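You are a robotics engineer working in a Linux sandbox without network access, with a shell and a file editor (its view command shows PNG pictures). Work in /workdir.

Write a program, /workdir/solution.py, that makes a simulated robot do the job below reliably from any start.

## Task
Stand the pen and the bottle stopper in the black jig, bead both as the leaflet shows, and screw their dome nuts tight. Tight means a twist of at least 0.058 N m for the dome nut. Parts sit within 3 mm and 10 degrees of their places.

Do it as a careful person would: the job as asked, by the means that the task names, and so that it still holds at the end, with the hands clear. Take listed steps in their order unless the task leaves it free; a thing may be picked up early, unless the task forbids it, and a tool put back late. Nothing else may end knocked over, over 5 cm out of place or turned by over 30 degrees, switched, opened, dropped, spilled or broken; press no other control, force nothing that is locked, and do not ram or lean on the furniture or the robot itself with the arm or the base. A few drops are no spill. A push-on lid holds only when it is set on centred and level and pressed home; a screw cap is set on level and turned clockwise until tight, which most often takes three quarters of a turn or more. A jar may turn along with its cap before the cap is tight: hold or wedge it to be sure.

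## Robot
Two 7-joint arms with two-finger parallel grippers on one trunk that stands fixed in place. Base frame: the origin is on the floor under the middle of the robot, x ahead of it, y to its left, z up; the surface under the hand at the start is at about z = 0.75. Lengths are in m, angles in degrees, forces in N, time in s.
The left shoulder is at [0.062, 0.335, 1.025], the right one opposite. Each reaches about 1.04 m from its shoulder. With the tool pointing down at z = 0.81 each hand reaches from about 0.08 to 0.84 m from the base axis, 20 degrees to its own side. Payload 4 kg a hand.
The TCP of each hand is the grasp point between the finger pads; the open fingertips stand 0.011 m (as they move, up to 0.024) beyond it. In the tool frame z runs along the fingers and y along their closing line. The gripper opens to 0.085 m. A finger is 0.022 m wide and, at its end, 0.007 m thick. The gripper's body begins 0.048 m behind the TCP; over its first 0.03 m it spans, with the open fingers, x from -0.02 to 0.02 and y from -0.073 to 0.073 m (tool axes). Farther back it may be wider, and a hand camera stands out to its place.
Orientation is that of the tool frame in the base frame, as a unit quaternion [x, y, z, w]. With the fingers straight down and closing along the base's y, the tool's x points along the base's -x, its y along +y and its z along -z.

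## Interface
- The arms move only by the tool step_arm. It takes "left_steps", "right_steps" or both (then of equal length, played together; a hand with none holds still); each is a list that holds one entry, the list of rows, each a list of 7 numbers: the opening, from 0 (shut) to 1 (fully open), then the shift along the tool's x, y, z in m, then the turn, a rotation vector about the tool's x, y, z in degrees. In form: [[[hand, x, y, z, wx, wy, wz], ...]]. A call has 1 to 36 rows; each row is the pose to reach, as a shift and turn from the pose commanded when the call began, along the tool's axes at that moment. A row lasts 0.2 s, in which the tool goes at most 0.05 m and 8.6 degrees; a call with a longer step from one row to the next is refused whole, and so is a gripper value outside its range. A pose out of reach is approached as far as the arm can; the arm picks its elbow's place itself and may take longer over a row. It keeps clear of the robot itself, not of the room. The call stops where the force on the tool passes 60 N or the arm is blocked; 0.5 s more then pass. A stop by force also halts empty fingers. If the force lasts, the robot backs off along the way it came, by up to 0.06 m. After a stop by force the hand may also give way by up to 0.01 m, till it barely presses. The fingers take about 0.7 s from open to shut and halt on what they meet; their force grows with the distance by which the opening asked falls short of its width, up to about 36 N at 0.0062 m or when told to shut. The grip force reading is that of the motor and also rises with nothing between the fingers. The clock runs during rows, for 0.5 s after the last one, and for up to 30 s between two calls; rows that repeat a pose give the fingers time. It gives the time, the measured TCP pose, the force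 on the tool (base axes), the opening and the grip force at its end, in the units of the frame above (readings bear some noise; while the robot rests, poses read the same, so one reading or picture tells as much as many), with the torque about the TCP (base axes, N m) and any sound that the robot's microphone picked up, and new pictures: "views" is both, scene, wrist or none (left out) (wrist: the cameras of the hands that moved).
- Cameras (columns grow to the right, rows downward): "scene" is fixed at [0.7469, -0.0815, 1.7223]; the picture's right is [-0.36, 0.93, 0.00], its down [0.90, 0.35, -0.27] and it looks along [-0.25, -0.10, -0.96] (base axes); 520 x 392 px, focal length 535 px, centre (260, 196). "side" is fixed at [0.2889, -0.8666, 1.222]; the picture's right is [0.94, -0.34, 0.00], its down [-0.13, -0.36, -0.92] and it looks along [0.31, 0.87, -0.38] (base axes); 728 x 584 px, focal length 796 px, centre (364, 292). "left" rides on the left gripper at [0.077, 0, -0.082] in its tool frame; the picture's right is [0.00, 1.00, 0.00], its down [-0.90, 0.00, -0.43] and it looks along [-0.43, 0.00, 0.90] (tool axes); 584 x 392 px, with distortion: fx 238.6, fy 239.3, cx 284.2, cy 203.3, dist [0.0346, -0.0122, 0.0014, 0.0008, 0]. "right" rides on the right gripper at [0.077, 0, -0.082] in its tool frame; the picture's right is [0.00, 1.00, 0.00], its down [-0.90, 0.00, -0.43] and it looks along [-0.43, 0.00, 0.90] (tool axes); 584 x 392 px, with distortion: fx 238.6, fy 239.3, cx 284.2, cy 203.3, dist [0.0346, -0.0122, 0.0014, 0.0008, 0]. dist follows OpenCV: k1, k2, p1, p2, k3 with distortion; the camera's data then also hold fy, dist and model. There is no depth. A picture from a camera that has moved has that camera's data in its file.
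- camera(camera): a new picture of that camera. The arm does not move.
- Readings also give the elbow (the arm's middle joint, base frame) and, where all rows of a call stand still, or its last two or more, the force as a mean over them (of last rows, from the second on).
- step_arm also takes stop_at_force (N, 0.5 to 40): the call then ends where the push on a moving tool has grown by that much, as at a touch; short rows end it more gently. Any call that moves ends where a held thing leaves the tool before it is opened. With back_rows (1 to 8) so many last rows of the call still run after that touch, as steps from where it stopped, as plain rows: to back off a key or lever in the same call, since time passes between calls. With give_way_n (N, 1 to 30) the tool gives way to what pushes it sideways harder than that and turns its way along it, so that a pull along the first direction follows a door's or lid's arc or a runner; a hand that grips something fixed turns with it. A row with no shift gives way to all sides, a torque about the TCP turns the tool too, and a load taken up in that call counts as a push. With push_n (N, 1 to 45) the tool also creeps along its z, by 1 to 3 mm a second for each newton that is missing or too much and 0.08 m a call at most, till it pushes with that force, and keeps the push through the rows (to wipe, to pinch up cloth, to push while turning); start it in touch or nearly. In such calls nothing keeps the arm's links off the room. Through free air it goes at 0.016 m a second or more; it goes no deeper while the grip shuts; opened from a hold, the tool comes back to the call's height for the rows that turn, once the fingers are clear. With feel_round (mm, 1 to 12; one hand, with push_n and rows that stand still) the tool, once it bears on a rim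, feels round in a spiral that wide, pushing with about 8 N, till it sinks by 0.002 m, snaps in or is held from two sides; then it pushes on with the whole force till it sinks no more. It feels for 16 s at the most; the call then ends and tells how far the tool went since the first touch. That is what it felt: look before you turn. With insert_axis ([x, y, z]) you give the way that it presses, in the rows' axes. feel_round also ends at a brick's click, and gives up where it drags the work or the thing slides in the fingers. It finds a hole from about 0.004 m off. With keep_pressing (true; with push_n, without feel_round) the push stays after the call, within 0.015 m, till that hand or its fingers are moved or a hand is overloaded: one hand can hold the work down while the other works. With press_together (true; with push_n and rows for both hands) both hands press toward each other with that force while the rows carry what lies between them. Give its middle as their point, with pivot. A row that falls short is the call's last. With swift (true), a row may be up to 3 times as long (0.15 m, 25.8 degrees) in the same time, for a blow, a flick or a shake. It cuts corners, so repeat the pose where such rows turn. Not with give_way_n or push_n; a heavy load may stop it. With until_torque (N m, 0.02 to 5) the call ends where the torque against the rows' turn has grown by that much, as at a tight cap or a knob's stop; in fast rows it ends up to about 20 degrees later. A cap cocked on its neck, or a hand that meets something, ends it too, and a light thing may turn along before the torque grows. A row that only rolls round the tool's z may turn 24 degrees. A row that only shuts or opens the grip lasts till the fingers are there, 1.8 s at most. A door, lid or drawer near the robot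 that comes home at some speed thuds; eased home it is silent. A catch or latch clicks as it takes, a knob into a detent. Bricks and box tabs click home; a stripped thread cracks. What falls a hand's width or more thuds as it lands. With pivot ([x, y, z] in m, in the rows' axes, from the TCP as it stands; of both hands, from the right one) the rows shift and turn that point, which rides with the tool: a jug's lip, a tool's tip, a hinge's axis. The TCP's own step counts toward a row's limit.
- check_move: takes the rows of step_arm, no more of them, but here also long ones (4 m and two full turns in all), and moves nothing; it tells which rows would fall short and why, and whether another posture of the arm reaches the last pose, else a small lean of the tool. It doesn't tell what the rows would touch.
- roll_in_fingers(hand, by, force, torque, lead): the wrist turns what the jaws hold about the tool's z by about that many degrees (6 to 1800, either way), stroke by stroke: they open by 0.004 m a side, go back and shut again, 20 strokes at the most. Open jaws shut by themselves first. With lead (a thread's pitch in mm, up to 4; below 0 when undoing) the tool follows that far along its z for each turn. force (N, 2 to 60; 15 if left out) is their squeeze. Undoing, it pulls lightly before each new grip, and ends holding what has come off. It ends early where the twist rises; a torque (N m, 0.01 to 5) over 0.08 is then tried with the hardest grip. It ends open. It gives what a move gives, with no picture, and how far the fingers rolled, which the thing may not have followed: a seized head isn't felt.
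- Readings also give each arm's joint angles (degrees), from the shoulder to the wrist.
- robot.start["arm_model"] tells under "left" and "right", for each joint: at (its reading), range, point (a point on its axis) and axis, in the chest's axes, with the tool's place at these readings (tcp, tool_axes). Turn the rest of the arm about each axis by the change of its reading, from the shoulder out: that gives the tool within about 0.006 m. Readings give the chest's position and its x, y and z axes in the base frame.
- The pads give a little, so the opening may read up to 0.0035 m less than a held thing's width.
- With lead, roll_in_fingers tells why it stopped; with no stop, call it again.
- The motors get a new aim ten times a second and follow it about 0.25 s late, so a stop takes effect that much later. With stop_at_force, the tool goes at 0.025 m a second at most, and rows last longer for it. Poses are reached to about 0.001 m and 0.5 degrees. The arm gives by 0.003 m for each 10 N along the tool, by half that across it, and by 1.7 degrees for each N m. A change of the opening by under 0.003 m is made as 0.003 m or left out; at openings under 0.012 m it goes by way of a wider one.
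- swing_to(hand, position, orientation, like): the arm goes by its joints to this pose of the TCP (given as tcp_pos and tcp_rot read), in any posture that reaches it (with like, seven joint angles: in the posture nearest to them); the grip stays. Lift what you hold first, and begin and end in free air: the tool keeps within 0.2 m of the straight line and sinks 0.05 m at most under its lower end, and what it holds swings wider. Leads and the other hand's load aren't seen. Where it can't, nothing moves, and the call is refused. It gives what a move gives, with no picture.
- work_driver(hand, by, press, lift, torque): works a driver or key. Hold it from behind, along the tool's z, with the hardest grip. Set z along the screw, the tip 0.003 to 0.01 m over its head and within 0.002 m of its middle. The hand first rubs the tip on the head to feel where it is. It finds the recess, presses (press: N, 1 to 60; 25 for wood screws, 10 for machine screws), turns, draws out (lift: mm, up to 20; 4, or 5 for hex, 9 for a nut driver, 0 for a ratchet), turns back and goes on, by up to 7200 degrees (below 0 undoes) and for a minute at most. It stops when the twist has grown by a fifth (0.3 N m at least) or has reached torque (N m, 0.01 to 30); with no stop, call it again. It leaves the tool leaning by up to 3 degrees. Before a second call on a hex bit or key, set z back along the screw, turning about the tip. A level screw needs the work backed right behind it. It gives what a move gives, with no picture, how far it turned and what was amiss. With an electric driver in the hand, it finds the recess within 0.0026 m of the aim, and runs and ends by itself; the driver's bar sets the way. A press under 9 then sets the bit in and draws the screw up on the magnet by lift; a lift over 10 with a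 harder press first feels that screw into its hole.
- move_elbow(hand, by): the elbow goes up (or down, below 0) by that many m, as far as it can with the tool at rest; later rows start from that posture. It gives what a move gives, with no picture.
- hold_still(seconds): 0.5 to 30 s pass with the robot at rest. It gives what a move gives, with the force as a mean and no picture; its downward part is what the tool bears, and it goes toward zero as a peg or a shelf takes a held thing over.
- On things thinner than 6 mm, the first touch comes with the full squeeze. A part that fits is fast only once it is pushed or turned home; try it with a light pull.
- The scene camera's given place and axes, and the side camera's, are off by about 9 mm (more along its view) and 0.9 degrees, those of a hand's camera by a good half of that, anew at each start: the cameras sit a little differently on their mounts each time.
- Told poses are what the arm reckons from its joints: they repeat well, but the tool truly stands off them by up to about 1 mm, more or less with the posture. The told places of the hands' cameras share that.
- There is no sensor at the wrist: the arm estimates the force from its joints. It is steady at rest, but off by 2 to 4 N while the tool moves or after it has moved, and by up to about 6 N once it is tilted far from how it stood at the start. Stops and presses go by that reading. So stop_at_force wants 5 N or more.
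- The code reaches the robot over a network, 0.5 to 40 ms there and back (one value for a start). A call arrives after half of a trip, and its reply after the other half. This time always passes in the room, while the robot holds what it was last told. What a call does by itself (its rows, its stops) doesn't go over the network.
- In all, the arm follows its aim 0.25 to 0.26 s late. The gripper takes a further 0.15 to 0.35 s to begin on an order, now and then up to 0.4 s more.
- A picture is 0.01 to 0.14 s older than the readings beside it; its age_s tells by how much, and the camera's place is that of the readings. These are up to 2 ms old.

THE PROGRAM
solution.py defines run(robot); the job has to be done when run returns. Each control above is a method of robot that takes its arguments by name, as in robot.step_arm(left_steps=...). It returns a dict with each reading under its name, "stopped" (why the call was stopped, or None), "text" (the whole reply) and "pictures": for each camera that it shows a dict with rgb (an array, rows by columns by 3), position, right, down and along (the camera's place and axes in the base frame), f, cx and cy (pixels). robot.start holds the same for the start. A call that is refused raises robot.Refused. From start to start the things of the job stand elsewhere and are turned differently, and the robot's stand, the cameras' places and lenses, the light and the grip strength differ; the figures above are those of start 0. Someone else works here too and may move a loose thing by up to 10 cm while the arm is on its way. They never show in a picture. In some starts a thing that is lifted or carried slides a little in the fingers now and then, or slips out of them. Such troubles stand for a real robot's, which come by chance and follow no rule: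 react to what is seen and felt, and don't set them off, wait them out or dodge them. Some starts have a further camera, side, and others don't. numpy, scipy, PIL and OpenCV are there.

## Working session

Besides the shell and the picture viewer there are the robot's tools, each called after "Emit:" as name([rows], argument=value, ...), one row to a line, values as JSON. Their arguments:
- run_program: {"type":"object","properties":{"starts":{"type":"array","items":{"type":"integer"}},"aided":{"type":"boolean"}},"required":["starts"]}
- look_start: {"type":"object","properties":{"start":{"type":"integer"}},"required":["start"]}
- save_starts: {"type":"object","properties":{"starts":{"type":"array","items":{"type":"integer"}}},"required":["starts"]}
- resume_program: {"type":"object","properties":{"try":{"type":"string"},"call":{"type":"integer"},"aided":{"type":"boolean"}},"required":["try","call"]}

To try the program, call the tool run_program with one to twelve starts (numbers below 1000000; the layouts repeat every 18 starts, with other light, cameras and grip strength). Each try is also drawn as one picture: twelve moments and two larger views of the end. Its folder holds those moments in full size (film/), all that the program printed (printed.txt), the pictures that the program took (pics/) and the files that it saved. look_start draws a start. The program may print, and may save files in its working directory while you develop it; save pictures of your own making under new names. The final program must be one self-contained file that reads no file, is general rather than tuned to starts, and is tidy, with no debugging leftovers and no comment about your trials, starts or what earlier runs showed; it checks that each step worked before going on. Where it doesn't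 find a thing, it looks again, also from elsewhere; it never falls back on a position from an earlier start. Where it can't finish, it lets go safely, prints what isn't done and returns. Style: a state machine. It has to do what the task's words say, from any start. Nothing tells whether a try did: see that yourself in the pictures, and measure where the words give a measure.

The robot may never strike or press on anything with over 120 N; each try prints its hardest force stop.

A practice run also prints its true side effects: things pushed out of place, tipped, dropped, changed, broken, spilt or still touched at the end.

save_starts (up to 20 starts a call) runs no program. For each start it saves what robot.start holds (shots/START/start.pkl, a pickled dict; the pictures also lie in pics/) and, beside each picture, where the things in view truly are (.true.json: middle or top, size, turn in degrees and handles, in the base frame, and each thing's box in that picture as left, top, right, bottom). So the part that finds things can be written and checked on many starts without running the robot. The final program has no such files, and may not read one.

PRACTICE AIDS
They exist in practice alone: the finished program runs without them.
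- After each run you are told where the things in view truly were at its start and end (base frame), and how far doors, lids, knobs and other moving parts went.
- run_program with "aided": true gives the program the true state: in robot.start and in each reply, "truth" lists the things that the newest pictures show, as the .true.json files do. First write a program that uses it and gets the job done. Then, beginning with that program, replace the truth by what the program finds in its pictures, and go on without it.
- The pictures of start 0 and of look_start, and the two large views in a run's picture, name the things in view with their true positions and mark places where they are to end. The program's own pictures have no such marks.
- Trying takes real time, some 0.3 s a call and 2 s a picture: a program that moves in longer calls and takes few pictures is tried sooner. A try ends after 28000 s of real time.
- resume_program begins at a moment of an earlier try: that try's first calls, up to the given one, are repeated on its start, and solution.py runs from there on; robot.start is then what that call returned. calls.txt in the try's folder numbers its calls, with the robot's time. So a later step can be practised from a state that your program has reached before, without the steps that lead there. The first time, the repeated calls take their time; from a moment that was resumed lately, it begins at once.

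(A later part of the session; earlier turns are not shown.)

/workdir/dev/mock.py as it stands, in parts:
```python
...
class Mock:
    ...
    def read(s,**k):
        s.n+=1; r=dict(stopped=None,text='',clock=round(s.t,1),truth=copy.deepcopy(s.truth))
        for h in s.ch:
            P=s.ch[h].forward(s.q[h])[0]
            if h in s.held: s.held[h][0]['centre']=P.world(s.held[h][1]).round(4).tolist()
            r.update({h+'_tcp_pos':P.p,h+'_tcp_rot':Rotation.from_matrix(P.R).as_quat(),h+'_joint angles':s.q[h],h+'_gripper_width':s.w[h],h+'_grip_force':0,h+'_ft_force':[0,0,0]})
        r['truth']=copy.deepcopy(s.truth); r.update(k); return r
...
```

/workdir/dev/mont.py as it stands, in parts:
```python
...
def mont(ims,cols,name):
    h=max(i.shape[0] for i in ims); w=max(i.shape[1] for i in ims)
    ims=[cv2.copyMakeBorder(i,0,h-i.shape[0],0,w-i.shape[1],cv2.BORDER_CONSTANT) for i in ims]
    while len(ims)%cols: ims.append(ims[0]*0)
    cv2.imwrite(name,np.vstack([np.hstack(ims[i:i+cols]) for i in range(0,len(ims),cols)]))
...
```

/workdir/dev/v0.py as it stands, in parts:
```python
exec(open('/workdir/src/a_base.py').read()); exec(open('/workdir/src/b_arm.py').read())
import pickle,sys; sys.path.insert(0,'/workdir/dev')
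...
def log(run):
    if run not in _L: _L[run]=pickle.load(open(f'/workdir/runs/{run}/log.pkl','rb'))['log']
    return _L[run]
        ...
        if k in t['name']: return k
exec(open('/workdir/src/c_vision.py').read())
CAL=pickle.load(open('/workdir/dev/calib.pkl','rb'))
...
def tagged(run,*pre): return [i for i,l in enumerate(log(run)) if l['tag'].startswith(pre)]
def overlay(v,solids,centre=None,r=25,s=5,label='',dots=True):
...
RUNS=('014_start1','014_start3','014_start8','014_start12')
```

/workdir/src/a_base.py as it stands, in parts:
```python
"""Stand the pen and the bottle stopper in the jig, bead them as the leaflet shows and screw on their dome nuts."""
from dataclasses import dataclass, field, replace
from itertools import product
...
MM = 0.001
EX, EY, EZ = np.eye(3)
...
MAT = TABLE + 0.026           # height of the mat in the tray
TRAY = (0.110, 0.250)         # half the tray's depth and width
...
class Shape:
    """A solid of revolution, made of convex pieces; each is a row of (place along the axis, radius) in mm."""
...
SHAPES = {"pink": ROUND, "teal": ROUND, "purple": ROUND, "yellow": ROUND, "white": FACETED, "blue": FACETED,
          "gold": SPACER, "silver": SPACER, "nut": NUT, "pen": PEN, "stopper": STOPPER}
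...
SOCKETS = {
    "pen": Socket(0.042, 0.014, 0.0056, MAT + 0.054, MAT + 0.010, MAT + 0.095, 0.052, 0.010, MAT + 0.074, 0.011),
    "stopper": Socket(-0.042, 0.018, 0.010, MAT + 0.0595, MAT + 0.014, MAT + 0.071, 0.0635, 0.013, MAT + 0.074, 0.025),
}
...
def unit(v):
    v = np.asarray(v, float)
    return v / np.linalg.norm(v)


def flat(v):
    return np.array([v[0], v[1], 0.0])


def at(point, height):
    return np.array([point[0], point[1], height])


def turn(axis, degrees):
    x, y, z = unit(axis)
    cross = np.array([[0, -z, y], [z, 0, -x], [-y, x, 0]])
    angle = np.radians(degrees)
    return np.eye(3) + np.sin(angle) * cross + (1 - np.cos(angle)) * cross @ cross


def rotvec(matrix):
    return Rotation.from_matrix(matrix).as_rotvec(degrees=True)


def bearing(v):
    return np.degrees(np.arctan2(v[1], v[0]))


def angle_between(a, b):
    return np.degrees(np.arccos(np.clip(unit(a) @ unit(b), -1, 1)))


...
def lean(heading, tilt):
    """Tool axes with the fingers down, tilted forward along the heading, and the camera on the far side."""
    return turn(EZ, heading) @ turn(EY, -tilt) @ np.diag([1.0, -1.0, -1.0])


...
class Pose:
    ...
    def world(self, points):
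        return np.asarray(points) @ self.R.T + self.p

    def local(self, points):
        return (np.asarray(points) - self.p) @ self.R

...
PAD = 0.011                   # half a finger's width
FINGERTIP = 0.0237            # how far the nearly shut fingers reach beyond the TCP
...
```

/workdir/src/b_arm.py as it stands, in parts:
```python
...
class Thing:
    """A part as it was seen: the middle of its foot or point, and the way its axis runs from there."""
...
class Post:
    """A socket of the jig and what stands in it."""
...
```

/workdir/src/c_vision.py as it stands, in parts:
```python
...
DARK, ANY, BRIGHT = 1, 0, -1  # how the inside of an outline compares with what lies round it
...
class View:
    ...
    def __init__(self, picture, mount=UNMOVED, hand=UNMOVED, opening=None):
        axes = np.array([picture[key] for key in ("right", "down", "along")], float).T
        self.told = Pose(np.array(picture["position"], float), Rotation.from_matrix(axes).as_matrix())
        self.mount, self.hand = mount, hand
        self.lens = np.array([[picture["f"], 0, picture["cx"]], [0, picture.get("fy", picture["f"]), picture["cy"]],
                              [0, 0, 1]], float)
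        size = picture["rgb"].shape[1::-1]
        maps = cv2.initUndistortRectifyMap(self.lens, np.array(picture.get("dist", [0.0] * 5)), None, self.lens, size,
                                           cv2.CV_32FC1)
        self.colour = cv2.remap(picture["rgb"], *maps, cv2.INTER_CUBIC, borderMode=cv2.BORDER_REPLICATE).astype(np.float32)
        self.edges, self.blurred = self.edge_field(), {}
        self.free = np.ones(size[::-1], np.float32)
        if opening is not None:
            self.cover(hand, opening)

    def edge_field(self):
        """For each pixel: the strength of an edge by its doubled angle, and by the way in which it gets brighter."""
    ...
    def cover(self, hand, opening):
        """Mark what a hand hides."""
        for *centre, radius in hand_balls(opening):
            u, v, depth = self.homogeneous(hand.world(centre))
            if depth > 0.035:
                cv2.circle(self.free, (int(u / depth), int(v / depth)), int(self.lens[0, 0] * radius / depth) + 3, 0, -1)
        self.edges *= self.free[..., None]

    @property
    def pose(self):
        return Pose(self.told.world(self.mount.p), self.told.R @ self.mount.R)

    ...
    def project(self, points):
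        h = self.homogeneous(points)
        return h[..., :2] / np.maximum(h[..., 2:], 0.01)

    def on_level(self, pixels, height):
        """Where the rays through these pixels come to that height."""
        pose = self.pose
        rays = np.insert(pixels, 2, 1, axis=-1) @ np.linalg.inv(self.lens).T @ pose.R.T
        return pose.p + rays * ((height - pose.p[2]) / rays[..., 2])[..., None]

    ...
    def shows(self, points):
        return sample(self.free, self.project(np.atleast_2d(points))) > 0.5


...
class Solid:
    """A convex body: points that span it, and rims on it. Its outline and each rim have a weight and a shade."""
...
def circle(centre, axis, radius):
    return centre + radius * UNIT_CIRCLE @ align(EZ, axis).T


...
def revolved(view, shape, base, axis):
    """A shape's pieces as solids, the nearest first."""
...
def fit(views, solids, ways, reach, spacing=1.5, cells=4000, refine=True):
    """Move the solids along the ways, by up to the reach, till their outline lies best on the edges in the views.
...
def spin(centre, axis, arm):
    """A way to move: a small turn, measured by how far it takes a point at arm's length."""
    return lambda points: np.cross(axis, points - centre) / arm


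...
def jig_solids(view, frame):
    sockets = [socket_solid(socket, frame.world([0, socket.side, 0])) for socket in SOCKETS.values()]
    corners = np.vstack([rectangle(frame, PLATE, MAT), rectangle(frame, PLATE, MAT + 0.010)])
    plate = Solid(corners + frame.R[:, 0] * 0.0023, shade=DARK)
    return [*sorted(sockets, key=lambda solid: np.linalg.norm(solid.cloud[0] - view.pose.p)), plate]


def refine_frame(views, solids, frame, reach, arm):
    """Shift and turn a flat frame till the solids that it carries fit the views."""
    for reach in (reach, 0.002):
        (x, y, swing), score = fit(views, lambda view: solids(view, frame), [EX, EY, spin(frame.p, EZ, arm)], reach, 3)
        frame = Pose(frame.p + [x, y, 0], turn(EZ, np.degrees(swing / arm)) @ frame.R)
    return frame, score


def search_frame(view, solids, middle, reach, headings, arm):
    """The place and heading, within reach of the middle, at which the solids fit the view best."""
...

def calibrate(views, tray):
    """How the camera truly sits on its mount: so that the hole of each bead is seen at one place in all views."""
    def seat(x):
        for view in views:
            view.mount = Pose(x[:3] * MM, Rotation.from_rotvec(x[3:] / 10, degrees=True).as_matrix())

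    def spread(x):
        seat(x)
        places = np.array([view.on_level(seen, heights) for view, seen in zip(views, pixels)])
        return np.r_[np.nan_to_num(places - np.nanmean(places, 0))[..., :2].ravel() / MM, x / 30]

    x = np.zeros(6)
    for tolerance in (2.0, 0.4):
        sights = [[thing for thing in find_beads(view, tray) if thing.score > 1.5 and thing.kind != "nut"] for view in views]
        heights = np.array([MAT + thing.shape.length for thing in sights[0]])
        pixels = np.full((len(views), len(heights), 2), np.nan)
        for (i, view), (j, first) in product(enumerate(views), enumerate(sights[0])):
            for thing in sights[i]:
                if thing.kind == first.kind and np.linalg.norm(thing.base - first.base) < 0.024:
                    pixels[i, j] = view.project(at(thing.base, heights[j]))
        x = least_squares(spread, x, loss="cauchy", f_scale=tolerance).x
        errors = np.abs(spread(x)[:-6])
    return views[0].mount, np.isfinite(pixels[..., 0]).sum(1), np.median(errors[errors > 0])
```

View /workdir/v/a.png

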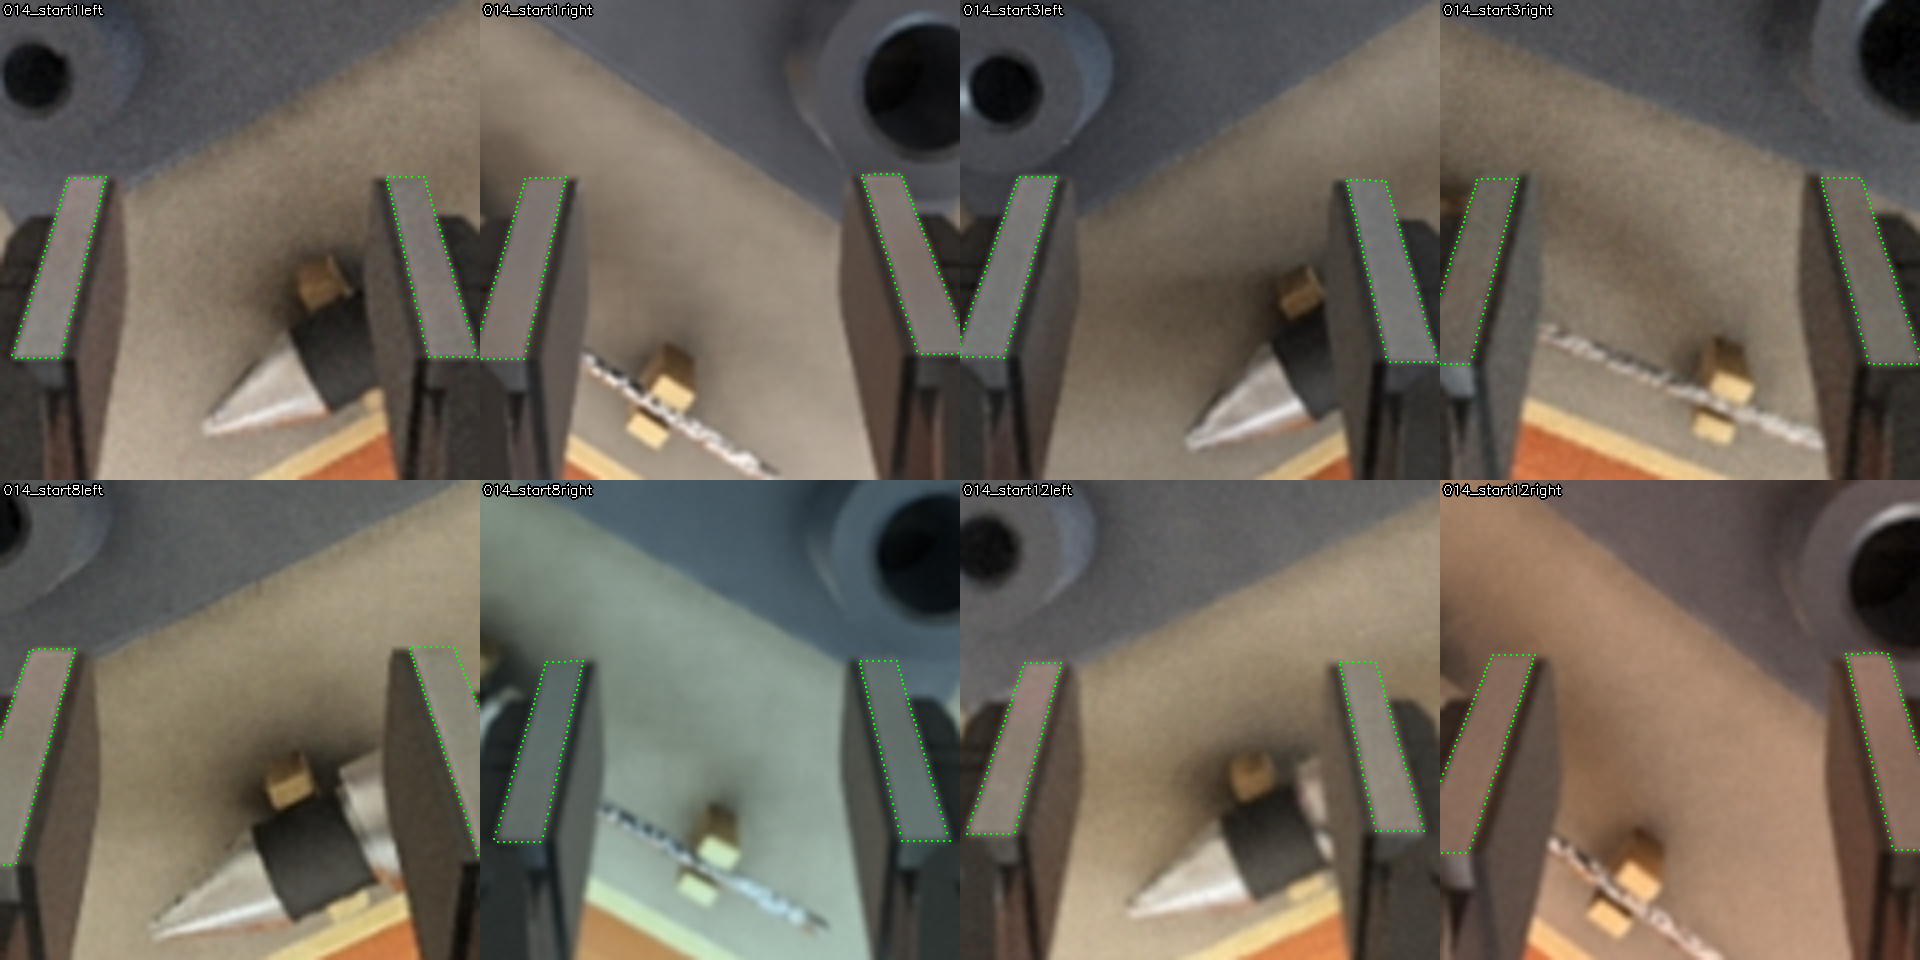

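```bash
cd /workdir && python3 - <<'E'
s=open('src/a_base.py').read()
s=s.replace("from dataclasses import","from copy import copy\nfrom dataclasses import")
open('src/a_base.py','w').write(s)
s=open('src/c_vision.py').read()
s=s.replace('''        self.edges, self.blurred = self.edge_field(), {}
''','''        self.edges = self.all_edges = self.edge_field()
        self.blurred = {}
''').replace("        self.edges *= self.free[..., None]\n",'''        self.edges = self.all_edges * self.free[..., None]

    def from_hand(self):
        """The same view in the tool frame, with the fingers and what they hold in sight."""
        view = copy(self)
        view.told = Pose(self.hand.local(self.told.p), self.hand.R.T @ self.told.R)
        view.edges, view.blurred = self.all_edges, {}
        return view
''')
s=s.replace('''def calibrate(views, tray):
    """How the camera truly sits on its mount: so that the hole of each bead is seen at one place in all views."""''','''def finger_solids(opening):
    """The light strips on the fingers' near sides, in the tool frame; they lie so at an opening of about 35 mm."""
    strips = [np.array([[PAD, side * (opening / 2 + y), z] for y, z in
                        ((0.0017, -0.0145), (0.0017, 0.0194), (0.0068, 0.0194), (0.0068, -0.0145))]) for side in (1, -1)]
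    return [Solid(strip, [(strip, 1.0, BRIGHT)]) for strip in strips]


def calibrate(views, opening, tray):
    """How a camera truly sits: so that the fingers show where they are, and each bead at one place in all views."""''')
s=s.replace('''        return np.r_[np.nan_to_num(places - np.nanmean(places, 0))[..., :2].ravel() / MM, x / 30]

    x = np.zeros(6)
''','''        fingers = views[0].from_hand().pose.world(fingers_seen) @ sight / MM * (4, 4, 0.7)
        return np.r_[np.nan_to_num(places - np.nanmean(places, 0))[..., :2].ravel() / MM, fingers, x / 30]

    near = [view.from_hand() for view in views]
    line = unit(-near[0].pose.p)
    sight = np.array([np.cross(EY, line), EY, line]).T
    shift, score = fit(near, lambda _: finger_solids(opening), sight.T, (0.013, 0.013, 0.028), cells=12000)
    fingers_seen = near[0].pose.local(sight @ shift)
    x = np.r_[-sight @ shift @ near[0].pose.R / MM, 0, 0, 0]
    seat(x)
''').replace("errors = np.abs(spread(x)[:-6])","errors = np.abs(spread(x)[:-9])").replace("np.median(errors[errors > 0])","np.median(errors[errors > 0]), score, spread(x)[-9:-6]")
s+='''

def pivoted(thing, centre, axis, degrees):
    R = turn(axis, degrees)
    return replace(thing, base=centre + R @ (thing.base - centre), axis=R @ thing.axis)


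def held_solids(view, thing):
    solids = revolved(view, thing.shape, thing.base, thing.axis)
    solids[0].rims = [(rim, 0.5 if shade else weight, ANY) for rim, weight, shade in solids[0].rims]
    return solids


def find_held(views, thing):
    """Where, in the tool frame, a bead or nut truly sits between the fingers."""
    views = [view.from_hand() for view in views]
    line = unit(thing.middle - views[0].pose.p)
    across, found = np.cross(EY, line), []
    for tilt in range(-40, 41, 4):
        guess = pivoted(thing, thing.middle, EY, tilt)
        shift, score = fit(views, lambda view: held_solids(view, guess), [across, EY], (0.008, 0.001))
        found.append(replace(guess, base=guess.base + shift @ [across, EY], score=score - (tilt / 60) ** 2))
    return max(found, key=lambda thing: thing.score)


def post_solids(view, post, axis=EZ):
    """What shows of a standing part above its socket, with its beads."""
    shape, socket = SHAPES[post.name], post.socket
    point, solids = at(post.place, socket.foot), []
    height = socket.seat - socket.foot
    for kind in post.beads:
        bead = replace(SHAPES[kind], bore=0)
        solids = revolved(view, bead, point + axis * height, axis) + solids
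        height += bead.length
    rod = Shape((((height / MM, 2), (shape.length / MM, 2)),))
    sunk = (socket.top - socket.foot) / MM
    body = Shape(tuple(((max(a, sunk), r), end) for (a, r), end in shape.pieces[:-1] if end[0] > sunk))
    tip = point + axis * (shape.length - 0.001)
    glint = Solid(circle(tip, unit(view.pose.p - tip), 0.002), weight=3.0, shade=BRIGHT)
    return [glint, *revolved(view, rod, point, axis), *solids, *revolved(view, body, point, axis)]
'''
open('src/c_vision.py','w').write(s)
E
cat > dev/t7.py <<'E'
exec(open('/workdir/dev/v0.py').read())
import time
np.set_printoptions(suppress=True,linewidth=200); out={}
for run in RUNS:
  L=log(run); c=flat(np.array([t for t in L[0]['truth'] if kind(t)=='pen'][0]['centre'])+[-0.084,-0.005,0]); T=Pose(c,np.eye(3))
  for h in ('left','right'):
    idx=[i for i in tagged(run,'sockets','hover','after') if L[i]['cam']==h]
    w=L[idx[0]]['read'][h+'_gripper_width']; V=[view(run,i,False) for i in (idx[0],idx[0]-1)]
    V[1].all_edges=V[1].all_edges*0
    t0=time.time(); m,n,e,s,f=calibrate(V,w,T); ref=view(run,idx[0])
    p=ref.hand.world([-0.004,0,0.02]); q=V[0].on_level(ref.project(p),p[2]); out[run,h]=np.r_[m.p,np.radians(rotvec(m.R))]
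    print(run,h,n,round(e,2),round(s,1),f.round(1),round(time.time()-t0,1),(m.p*1000-CAL[run,h][:3]*1000).round(1),(rotvec(m.R)-np.degrees(CAL[run,h][3:])).round(2),'at grasp',((q-p)*1000).round(1))
pickle.dump(out,open('/workdir/dev/calib2.pkl','wb'))
E
python3 dev/t7.py; cat > dev/t9.py <<'E'
exec(open('/workdir/dev/v0.py').read())
CAL=pickle.load(open('/workdir/dev/calib2.pkl','rb'))
import time
np.set_printoptions(suppress=True,linewidth=200); ims=[]
for run in RUNS[:2]+RUNS[3:]:
  L=log(run)
  for i in tagged(run,'rodC'):
    _,pn,k=L[i]['tag'].split(); V=[view(run,j) for j in (i-2,i-1,i)]
    R=lean(0,20); G=R.T@(R@[-PAD,0,FINGERTIP]+EX*0.005-EZ*0.0012); th=Thing(k,G,R.T@EZ); t0=time.time()
    f=find_held(V,th); t=min([t for t in L[i]['truth'] if kind(t)==k],key=lambda t:np.linalg.norm(V[2].hand.p-t['centre']))
    d=R@(f.middle-V[2].hand.local(t['centre'])); d2=R@(f.middle-th.middle)
    print(run[4:],k,'vs truth',(d*1000).round(1),'vs nominal',(d2*1000).round(1),'tilt',round(angle_between(f.axis,th.axis)*np.sign((R@f.axis)[0])),t['tilt'],round(f.score,1),round(time.time()-t0,1))
    v=V[2].from_hand(); ims.append(overlay(v,[held_solids(v,f)],f.middle,25,4,k))
mont(ims,10,'/workdir/v/a.png')
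E
python3 dev/t9.py
```

```text
014_start1 left [11 11] 0.09 1.8 [ 0.  -0.   0.1] 3.1 [-0.   0.6  0.3] [0.12 0.05 0.3 ] at grasp [-0.2  0.2  0. ]
014_start1 right [8 8] 0.06 2.2 [0.  0.  0.1] 3.0 [0.4 1.3 1. ] [ 0.41  0.01 -0.41] at grasp [ 0.2 -0.6  0. ]
014_start3 left [11 11] 0.09 1.9 [-0.   0.  -0.2] 2.9 [0.9 0.  0.5] [ 0.01 -0.06  0.67] at grasp [-0.1 -0.4  0. ]
014_start3 right [12 12] 0.09 1.5 [-0.  -0.  -0.1] 2.9 [1.3 0.6 0.8] [ 0.15  0.03 -0.45] at grasp [ 0.5 -1.5  0. ]
014_start8 left [10 10] 0.07 2.0 [ 0.1 -0.   0.7] 3.1 [0.4 0.4 0.9] [ 0.04 -0.08  0.35] at grasp [-0.2  0.   0. ]
014_start8 right [10 10] 0.11 1.9 [0.  0.  0.2] 2.8 [-1.1  1.2 -0. ] [ 0.8   0.13 -1.54] at grasp [0.7 0.4 0. ]
014_start12 left [12 12] 0.1 1.7 [-0.   0.  -0.4] 2.8 [-0.1 -1.1  0. ] [-0.34  0.04 -0.73] at grasp [ 0.  -0.4  0. ]
014_start12 right [6 6] 0.07 2.0 [0.  0.  0.1] 3.1 [-0.7 -0.7  0.2] [-0.19  0.15  0.1 ] at grasp [0.  0.5 0. ]
start1 pink vs truth [ 0.7 -0.6  0. ] vs nominal [ 0.1  0.1 -0. ] tilt 0 0 2.4 0.1
start1 silver vs truth [ 0.7 -0.3  0.3] vs nominal [ 0.4  0.1 -0.1] tilt 8 1 3.4 0.1
start1 gold vs truth [ 0.5 -0.3  0.8] vs nominal [ 0.2  0.1 -0.1] tilt 12 0 3.4 0.1
start1 teal vs truth [-0.2 -0.2  0.2] vs nominal [-0. -0.  0.] tilt -4 0 2.0 0.1
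start1 white vs truth [-0.3 -0.8  0.7] vs nominal [-0.7  0.   0.2] tilt 0 0 1.6 0.1
start1 gold vs truth [1.2 0.4 0.4] vs nominal [ 1.1  0.1 -0.3] tilt 8 0 3.9 0.1
start1 gold vs truth [0.5 0.1 1.2] vs nominal [ 0.9  0.1 -0.2] tilt 12 0 3.4 0.1
start1 blue vs truth [-0.1 -0.8  1.1] vs nominal [-0.8 -0.2  0.3] tilt 0 0 1.7 0.1
start1 purple vs truth [-0.7  0.3  0.3] vs nominal [-0.5 -0.   0.1] tilt 0 0 2.9 0.1
start1 gold vs truth [-0.  -0.3  0.7] vs nominal [-0.1 -0.1  0. ] tilt 16 0 2.2 0.1
start1 silver vs truth [ 0.7 -0.3  0.8] vs nominal [-0.2 -0.4  0.1] tilt 12 1 2.5 0.1
start1 yellow vs truth [0.1 0.4 0.6] vs nominal [-0.   0.1  0. ] tilt 0 0 3.1 0.1
start1 nut vs truth [-0.2 -0.2  0.6] vs nominal [-0.2  0.2  0.1] tilt 8 0 2.4 0.1
start1 nut vs truth [ 0.8 -0.4  0.1] vs nominal [ 0.4 -0.4 -0.1] tilt 4 1 2.6 0.1
start3 pink vs truth [-0.3 -1.5 -0.2] vs nominal [-0.5  0.   0.2] tilt 0 1 2.1 0.1
start3 silver vs truth [-0.  -0.9  0.7] vs nominal [-0.1  0.2  0. ] tilt 12 3 2.4 0.1
start3 gold vs truth [-0.5 -1.2 -0.6] vs nominal [-0. -0. -0.] tilt 12 0 2.6 0.1
start3 teal vs truth [ 0.3 -0.5 -0.1] vs nominal [-0.8  0.1  0.3] tilt 0 0 2.1 0.1
start3 white vs truth [ 0.5 -0.2  0.8] vs nominal [-0.1 -0.1  0. ] tilt 0 0 1.3 0.1
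start3 gold vs truth [-0.4 -1.2  0.7] vs nominal [-0.3  0.2  0.1] tilt 12 0 2.7 0.1
start3 gold vs truth [-0.1 -0.8 -0.1] vs nominal [ 0.4  0.  -0.1] tilt 12 0 2.5 0.1
start3 blue vs truth [-0.4  0.3 -1.4] vs nominal [-1.8  0.   0.6] tilt 4 0 2.2 0.1
start3 purple vs truth [-0.1 -0.1  0.8] vs nominal [-0.2 -0.1  0.1] tilt 0 0 2.8 0.1
start3 gold vs truth [ 0.6 -0.7  1. ] vs nominal [ 0.7 -0.3 -0.2] tilt 12 0 3.1 0.1
start3 silver vs truth [-0.2 -0.1  0.2] vs nominal [-0.2 -0.2  0.1] tilt 12 0 2.9 0.1
start3 yellow vs truth [-0.7 -1.2  0.2] vs nominal [ 0.   0.2 -0. ] tilt 0 0 2.4 0.1
start3 nut vs truth [0.2 0.3 0.6] vs nominal [-0.7  0.1  0.2] tilt 16 1 2.5 0.1
start3 nut vs truth [-0.3 -0.8  0.1] vs nominal [ 0.1  0.  -0. ] tilt 4 1 2.2 0.1
start12 pink vs truth [-0.6 -0.3  0.4] vs nominal [-0.3  0.   0.1] tilt 0 0 2.4 0.1
start12 silver vs truth [0.4 0.3 0. ] vs nominal [ 0.1  0.3 -0. ] tilt 12 2 2.6 0.1
start12 gold vs truth [0.2 0.2 0.7] vs nominal [ 0.4  0.1 -0.1] tilt 12 1 2.7 0.1
start12 teal vs truth [ 0.9 -0.5  0.6] vs nominal [ 0.9 -0.5 -0.3] tilt -4 0 2.4 0.1
start12 teal vs truth [ 0.7 -0.7 -0.5] vs nominal [ 0.4 -0.4 -0.1] tilt -4 1 2.4 0.1
start12 teal vs truth [ 0.5 -0.2 -0.9] vs nominal [ 0.1 -0.5 -0. ] tilt -4 1 2.5 0.1
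start12 white vs truth [-0.9 -0.2 -0.6] vs nominal [-0.4 -0.3  0.1] tilt 4 0 1.5 0.1
start12 gold vs truth [0.2 0.9 1.2] vs nominal [-0.   0.3  0. ] tilt 12 0 3.1 0.1
start12 gold vs truth [ 0.7 -0.7  1.5] vs nominal [ 2.  -0.5 -0.6] tilt 8 1 2.8 0.1
start12 blue vs truth [ 0.2 -0.5  0.6] vs nominal [ 0.1 -0.2 -0. ] tilt 4 0 2.3 0.1
start12 purple vs truth [ 0.3 -0.3  0.3] vs nominal [-0.2  0.1  0.1] tilt 0 0 2.8 0.1
start12 gold vs truth [ 0.3 -0.2  0.5] vs nominal [ 0.3 -0.3 -0.1] tilt 12 0 3.2 0.1
start12 silver vs truth [-0.3 -0.4  0. ] vs nominal [ 0.4 -0.2 -0.1] tilt 12 0 2.9 0.1
start12 yellow vs truth [-0.3 -0.1  0.8] vs nominal [-0.3  0.   0.1] tilt 0 1 3.0 0.1
start12 nut vs truth [ 0.1 -0.2 -0.1] vs nominal [ 0.  -0.2 -0. ] tilt 16 0 2.6 0.1
start12 nut vs truth [ 0.2 -0.1 -0.1] vs nominal [ 0.9 -0.1 -0.3] tilt 8 0 2.4 0.1
```

View /workdir/v/a.png

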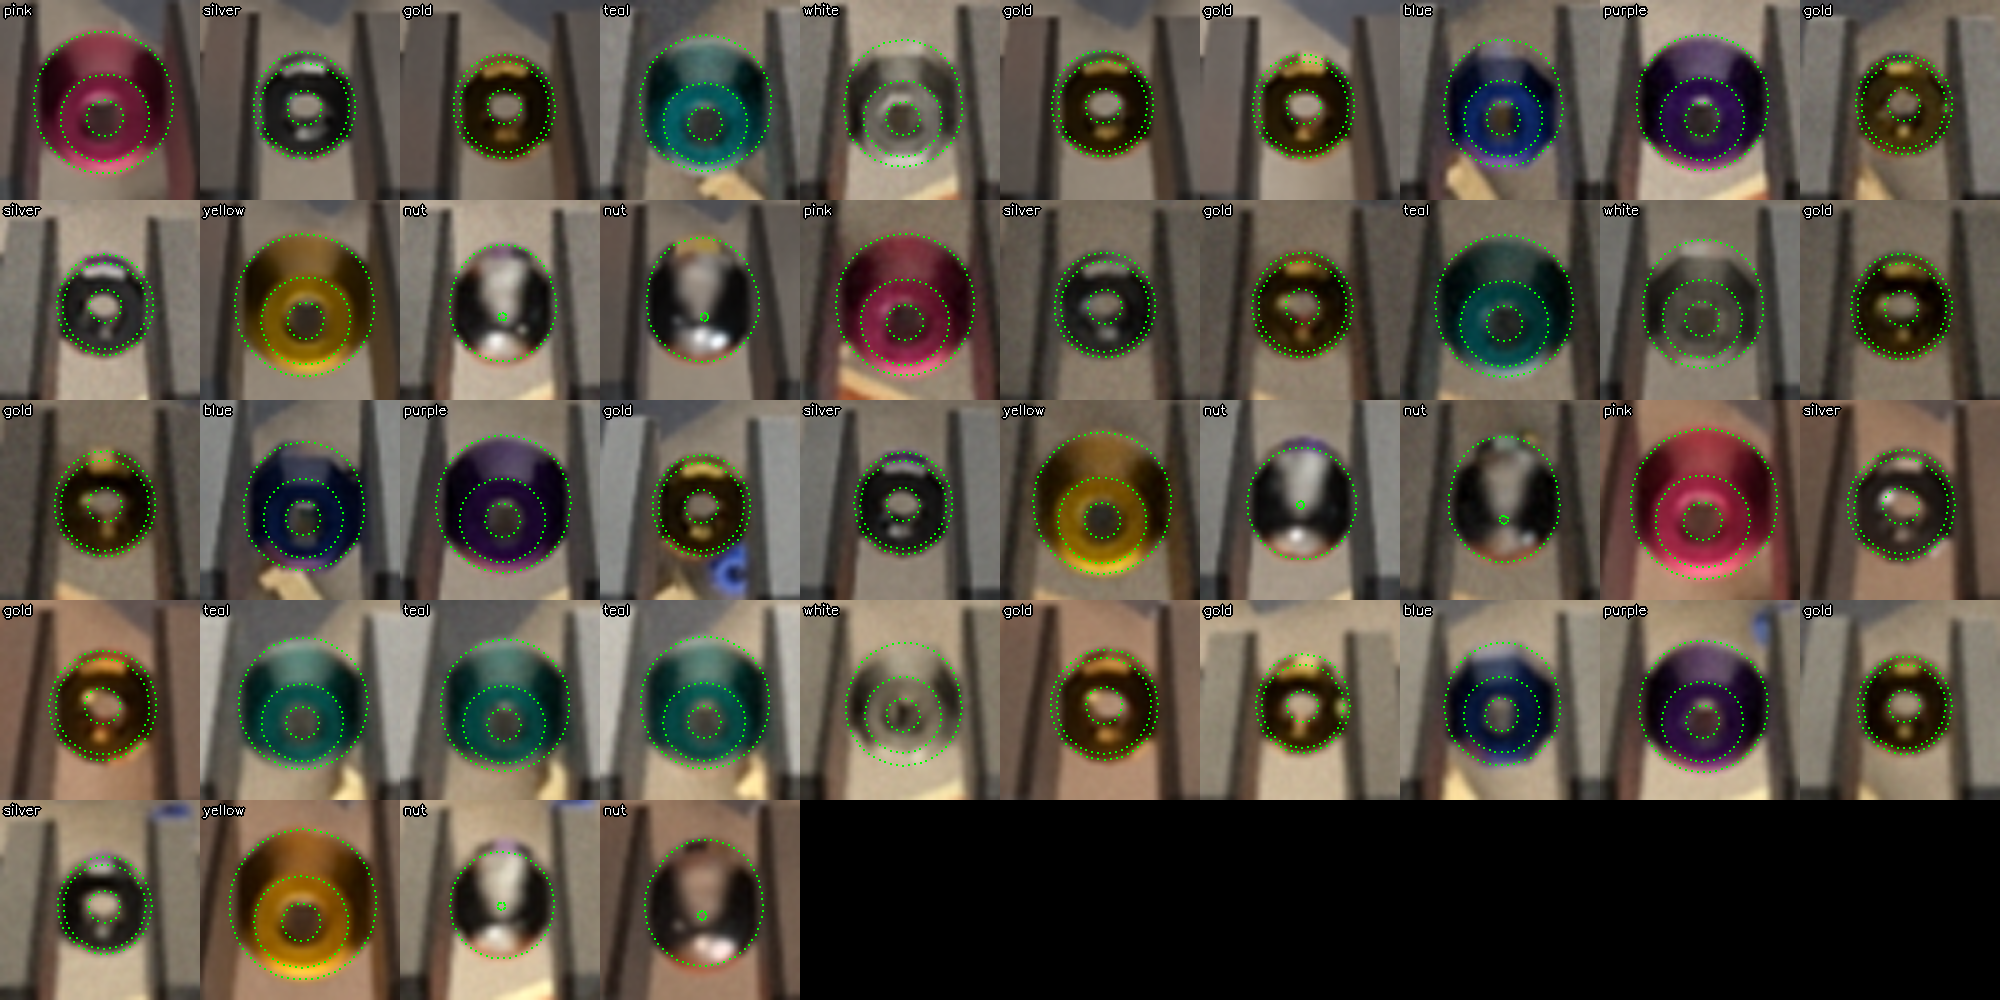

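```bash
cd /workdir && cat >> src/c_vision.py <<'E'


def find_post(views, post):
    """The tip of a standing part's rod, how far the part sits above its place, and how well it shows."""
    point, length = at(post.place, post.socket.foot), SHAPES[post.name].length
    ways = [spin(point, EY, length), spin(point, -EX, length)]
    (x, y, z), score = fit(views, lambda view: post_solids(view, post), [*ways, EZ], (0.006, 0.006, 0.003))
    axis = unit([x, y, length])
    (dx, dy), clear = fit(views, lambda view: post_solids(view, post, axis)[:2], [EX, EY], 0.0012)
    return point + axis * length + [dx, dy, 0], z, score, clear, np.array([dx,dy])
E
cat > dev/t10.py <<'E'
exec(open('/workdir/dev/v0.py').read())
import time
np.set_printoptions(suppress=True,linewidth=200); ims=[]
def jig_s(v,F,posts):
    S=jig_solids(v,F)
    for s in S[:2]: s.rims=s.rims[:1]
    cover=[Solid(s.cloud,weight=0) for p in posts for s in post_solids(v,p)]
    return cover+S
for run in RUNS[:2]:
  L=log(run); c=flat(np.array([t for t in L[0]['truth'] if kind(t)=='pen'][0]['centre'])+[-0.081,-0.005,0]); F=Pose(c,np.eye(3))
  for i in tagged(run,'rodC'):
    _,pn,k=L[i]['tag'].split()
    if run!=RUNS[0] and pn!='pen': continue
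    V=[view(run,j) for j in (i-2,i-1,i)]; t0=time.time()
    posts={n:Post(n,F.world([0,SOCKETS[n].side,0]),True,L[i]['beads'][n]) for n in SOCKETS}
    J,s=refine_frame(V[:2],lambda v,F:jig_s(v,F,posts.values()),F,0.006,0.075); p=posts[pn]; p.place=J.world([0,p.socket.side,0])
    tip,z,sc,cl,d=find_post(V[:2],p); tipC=find_post(V[2:],p)[0]
    t=[t for t in L[i]['truth'] if kind(t)==pn][0]
    print(run[4:],pn,k,'jig',((J.p-c)*1000).round(1)[:2],round(bearing(J.R[:,0]),1),round(s,1),'tip',((tip-p.place)*1000).round(1)[:2],'C',((tipC-tip)*1000).round(1)[:2],'z',round(z*1000,1),round(sc,1),round(cl,1),(d*1000).round(1),'truth',((t['centre']-F.world([0,p.socket.side,0]))*1000).round(1),t['tilt'],round(time.time()-t0,1))
    ax=unit(tip-at(p.place,p.socket.foot))
    for v in V[:2]: ims.append(overlay(v,[post_solids(v,p,ax)],tip-ax*0.03,26,4,k))
mont(ims,9,'/workdir/v/a.png')
E
python3 dev/t10.py
```

```text
start1 pen pink jig [0.9 0.5] -0.4 1.3 tip [ 0.2 -0.2] C [-0.5  0.7] z -1.8 2.9 2.7 [0.3 0.1] truth [ -0.  -0. 866.] 0 0.1
start1 stopper silver jig [0.7 0.7] -0.7 1.7 tip [ 0.9 -0.7] C [0.6 0.8] z 2.8 4.3 3.6 [-0.1  0.1] truth [ -0.   0. 859.] 0 0.1
start1 pen gold jig [0.7 0.7] -0.2 1.4 tip [ 0.5 -0.4] C [1.2 2.5] z -3.7 3.0 2.3 [0.4 0. ] truth [ -0.  -0. 866.] 0 0.1
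start1 stopper teal jig [0.6 0.5] -0.3 1.0 tip [ 0.3 -0.2] C [-0.1 -0.2] z 3.2 2.7 2.6 [-0.1  0.2] truth [ -0.   0. 859.] 0 0.1
start1 pen white jig [0.8 0.6] -0.3 1.2 tip [-0. -1.] C [-0.  0.] z -3.8 2.2 1.6 [0.5 0.2] truth [ -0.  -0. 866.] 0 0.1
start1 stopper gold jig [1.2 0.8] -0.7 1.8 tip [ 0.4 -0.5] C [ 0.9 -3.4] z 2.2 3.2 3.1 [-0.1  0.2] truth [ -0.   0. 859.] 0 0.1
start1 pen gold jig [0.7 0.9] 0.1 1.4 tip [ 0.5 -0.8] C [ 1.9 -1.5] z -0.8 3.0 2.1 [ 0.2 -0.2] truth [ -0.  -0. 866.] 0 0.1
start1 stopper blue jig [0.9 0.2] -0.8 1.1 tip [-0.1 -0.5] C [ 0.  -0.1] z 3.1 2.6 2.7 [-0.3  0. ] truth [ -0.   0. 859.] 0 0.2
start1 pen purple jig [0.9 0. ] -0.3 1.2 tip [-0.2 -0.9] C [0.3 0.7] z -3.0 2.2 1.8 [ 0.4 -0.6] truth [ -0.  -0. 866.] 0 0.2
start1 stopper gold jig [1.  0.3] -1.0 1.1 tip [-0.5 -1.5] C [ 1.1 -0.3] z 1.9 2.3 2.6 [0.  0.1] truth [ -0.   0. 858.] 0 0.2
start1 pen silver jig [0.6 0.1] -0.2 1.2 tip [0.2 0.1] C [-0.1 -0.2] z -0.1 2.5 3.2 [ 0.1 -0.1] truth [ -0.  -0. 866.] 0 0.2
start1 stopper yellow jig [0.7 0.4] -0.7 1.7 tip [ 0.9 -1.4] C [0.1 0.2] z 2.0 3.1 3.4 [-0.1  0.2] truth [ -0.   0. 858.] 1 0.2
start1 pen nut jig [0.9 0.6] -0.4 1.2 tip [0.  0.9] C [-0.5 -0.2] z -2.1 2.1 2.2 [0.4 0.2] truth [ -0.   1. 866.] 1 0.2
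start1 stopper nut jig [0.6 0.7] -0.7 1.7 tip [ 0.  -0.3] C [0.  0.1] z 2.2 3.4 4.2 [-0.1  0.1] truth [ -0.   0. 858.] 0 0.2
start3 pen pink jig [0.5 1. ] 0.3 0.8 tip [ 0.3 -1. ] C [0.  0.7] z -1.3 2.1 1.9 [0.2 0.1] truth [ -0.   0. 866.] 0 0.1
start3 pen gold jig [0.3 0.6] 0.2 0.9 tip [1.  0.9] C [-0.3  0.2] z -1.3 2.2 2.2 [0.3 0.1] truth [ -0.   0. 866.] 1 0.1
start3 pen white jig [0.4 0.5] 0.1 1.3 tip [-0.9  1.1] C [0.1 1. ] z -3.3 2.3 1.8 [ 0.5 -0.8] truth [ -1.   1. 866.] 1 0.1
start3 pen gold jig [0.4 1.1] -0.1 0.9 tip [-1.4  1. ] C [ 0.3 -1.9] z -1.2 2.3 1.9 [ 0.3 -0.1] truth [ -1.   1. 866.] 1 0.1
start3 pen purple jig [0.5 0.6] 0.1 1.2 tip [-0.9  1.4] C [ 0.7 -1. ] z -1.4 2.5 2.3 [ 0.4 -0.3] truth [ -0.   1. 866.] 1 0.1
start3 pen silver jig [0.5 0.8] 0.1 1.3 tip [0.4 1.4] C [-0.8  0.1] z -0.6 2.7 3.0 [0.3 0. ] truth [ -0.   1. 866.] 1 0.2
start3 pen nut jig [0.5 0.6] 0.1 1.3 tip [1.  1.3] C [-0.4  0.2] z -1.6 2.4 2.6 [0.5 0.3] truth [ -0.   1. 866.] 1 0.2
```

View /workdir/v/a.png

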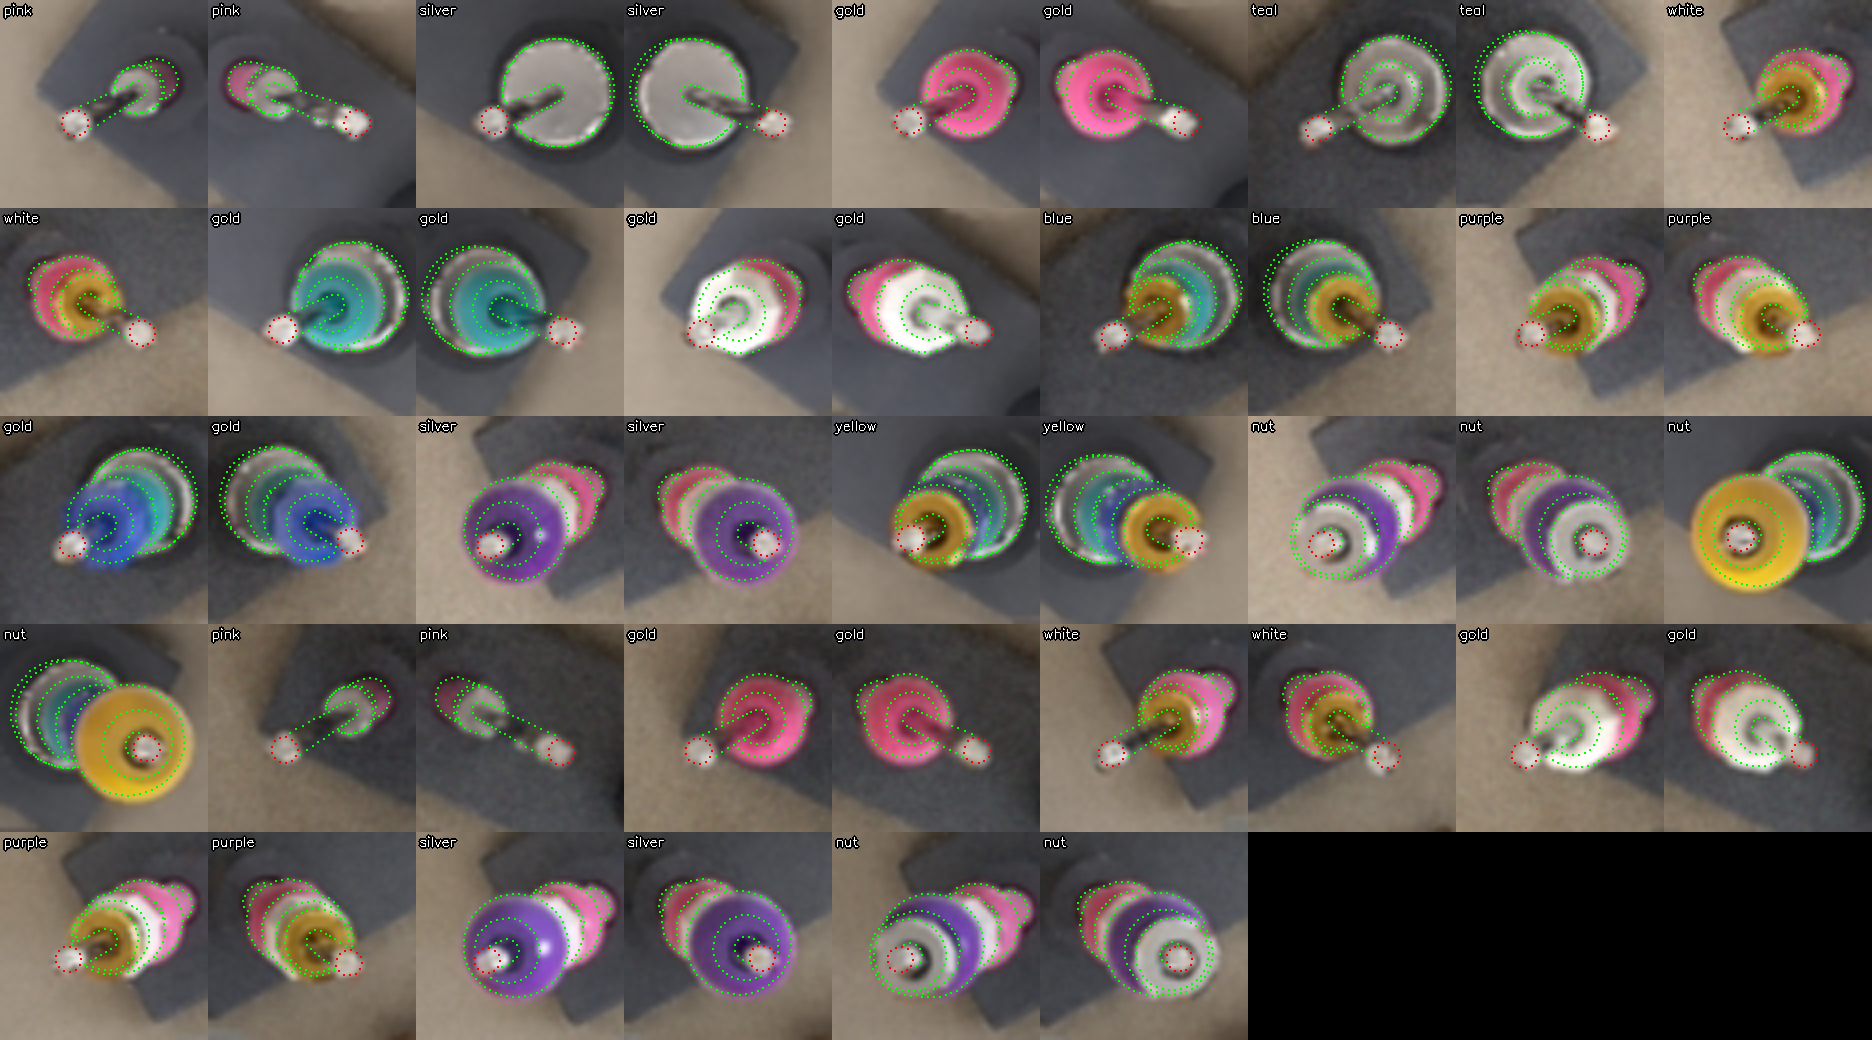

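```bash
cd /workdir && cat > dev/t11.py <<'E'
exec(open('/workdir/dev/v0.py').read())
CAL=pickle.load(open('/workdir/dev/calib2.pkl','rb'))
import time
np.set_printoptions(suppress=True,linewidth=200); ims=[]
def lying(name,frame,h): return Thing(name,frame.world([-SHAPES[name].length/2,0,h]),frame.R[:,0])
def long_solids(v,t):
    S=revolved(v,t.shape,t.base,t.axis)
    return S
for run in RUNS:
  L=log(run); c=flat(np.array([t for t in L[0]['truth'] if kind(t)=='pen'][0]['centre'])+[-0.084,-0.005,0]); T=Pose(c,np.eye(3))
  for name in SOCKETS:
    tr=[t for t in L[0]['truth'] if kind(t)==name][0]; res=[]
    for i in (0,2):
        v=view(run,i); t0=time.time()
        F,s=search_frame(v,lambda v,F:long_solids(v,lying(name,F,MAT+0.018)),c,TRAY,range(0,360,8),0.07)
        res.append((((lying(name,F,MAT+0.018).middle-tr['centre'])*1000).round(1).tolist(),round(bearing(F.R[:,0])),round(float(s),1),round(time.time()-t0,1)))
    i=tagged(run,'lying '+name)
    if not i: continue
    i=i[0]; V=[view(run,i),view(run,i+1)]; th=Thing(name,np.array(tr['centre'])+EY*SHAPES[name].length/2,-EY); m=th.middle
    x,s=fit(V,lambda v:long_solids(v,th),[EX,EY,EZ,spin(m,EZ,0.07),spin(m,EX,0.07)],0.004)
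    print(run[4:],name,res,'close',(x*1000).round(1),round(s,1))
    # hanging
    k=SOCKETS[name]; G=np.array([-PAD+k.bite*0.707,0,FINGERTIP-k.bite*0.707]); ax=lean(90,45).T@-EY; th=Thing(name,G-ax*k.grasp,ax); nrm=np.cross(EY,ax)
    for tag in ('grip ','over '):
      for i in tagged(run,tag+name):
        w=view(run,i); v=w.from_hand(); t=[t for t in L[i]['truth'] if kind(t)==name]
        x,s=fit([v],lambda v:long_solids(v,th),[ax,nrm,spin(th.base+ax*0.04,EY,0.04),EY],(0.012,0.008,0.008,0.001),cells=20000)
        f=pivoted(th,th.base+ax*0.04,EY,np.degrees(x[2]/0.04)); f.base=f.base+x[0]*ax+x[1]*nrm+x[3]*EY
        d=(w.hand.local(t[0]['centre'])-f.middle) if t else np.zeros(3)
        print('     ',tag,(x*1000).round(1),round(s,1),'truth-fit',np.round([d@ax*1000,d@nrm*1000,d[1]*1000],1),t and t[0]['tilt'])
        ims.append(overlay(v,[long_solids(v,f)],f.base+ax*0.045,120,1.5,run[4:]+tag))
mont(ims,5,'/workdir/v/a.png')
E
python3 dev/t11.py
```

```text
start1 pen [([19.1, -138.9, 0.0], -89, 2.2, 0.4), ([21.0, -151.9, 0.0], -89, 2.5, 0.5)] close [ 1.9  0.1 -1.1  0.8  2.4] 2.3
      grip  [1.1 6.4 9.4 0.5] 2.1 truth-fit [ -0.6 -15.4  -1.5] 90
      over  [ 0.1 -1.3 -2.3  0.3] 1.8 truth-fit [ 0.1  3.7 -0.1] 0
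start1 stopper [([185.9, -146.2, 0.0], -94, 1.4, 0.5), ([185.6, -220.2, 0.0], 89, 1.7, 0.4)] close [ 1.4  0.7 -6.3  0.7  5.5] 2.2
      grip  [0.5 0.8 1.5 0.1] 2.3 truth-fit [-0.4 -2.  -0.5] 90
      over  [-2.8  9.3  7.9  1. ] 3.1 truth-fit [  3.1 -15.   -0.7] 0
start3 pen [([18.0, -136.1, 0.0], -90, 2.6, 0.5), ([21.3, -152.5, 0.0], -89, 2.3, 0.5)] close [-0.1 -0.3  2.5  0.1 -0.9] 1.6
      grip  [-4.9  9.4  0.5  0.4] 1.4 truth-fit [ 4.7 -9.3  0.6] 90
      over  [-4.8  9.  -2.9  0.4] 1.3 truth-fit [ 6.4 -4.4  1.3] 0
start3 stopper [([183.0, -136.0, 0.0], -91, 1.8, 0.5), ([186.4, -209.7, 0.0], 89, 1.5, 0.4)] close [ 0.7 -0.5 -4.4  0.6  0.6] 1.7
      grip  [-1.5  8.5  6.5 -0. ] 1.9 truth-fit [  3.1 -12.    0.1] 90
      over  [0.2 8.1 6.2 0.9] 2.3 truth-fit [  3.1 -10.3   0. ] 0
start8 pen [([17.3, -140.6, 0.0], -90, 2.5, 0.5), ([26.1, -151.1, 0.0], -88, 2.3, 0.4)] close [ 3.4 -0.8 -4.1  3.2  4.8] 1.9
      grip  [ 0.2  6.4 -2.  -0.1] 1.6 truth-fit [-0.6  4.9  0.1] 90
      over  [ 0.4  8.  -4.1 -0.4] 1.6 truth-fit [-0.1  4.6  0.8] 1
start8 stopper [([183.9, -142.7, 0.0], -93, 1.7, 0.4), ([189.7, -85.3, 0.0], 95, 1.6, 0.4)] close [ 1.6  0.2 -4.6  1.3  1.4] 2.0
      grip  [-2.7  9.4  8.9 -0.3] 2.3 truth-fit [  3.8 -15.5  -0.6] 90
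      over  [-0.8  7.6  6.  -1. ] 2.7 truth-fit [  0.7 -12.2   1.3] 0
start12 pen [([0.8, 3.0, 0.0], -89, 2.4, 0.4), ([17.2, -75.9, 0.0], 91, 2.1, 0.4)] close [ 0.2 -0.2 -3.1  0.4  6. ] 2.3
      grip  [-5.5  8.3 -0.4 -0.8] 1.8 truth-fit [ 5.7 -8.4  0.6] 90
      over  [-5.3  8.6  1.1 -0.1] 1.7 truth-fit [  4.1 -10.5   0.4] 0
start12 stopper [([169.5, 30.9, 0.0], 96, 1.4, 0.5), ([182.4, -223.0, 0.0], 88, 1.4, 0.5)] close [-0.1  0.1 -3.5  0.   2.6] 2.3
      grip  [-3.9  7.9  7.8 -1.3] 2.3 truth-fit [  4.4 -12.7   1.4] 90
      over  [-3.4  8.9  6.6 -0.8] 2.4 truth-fit [  3.6 -13.5   0.7] 0
```

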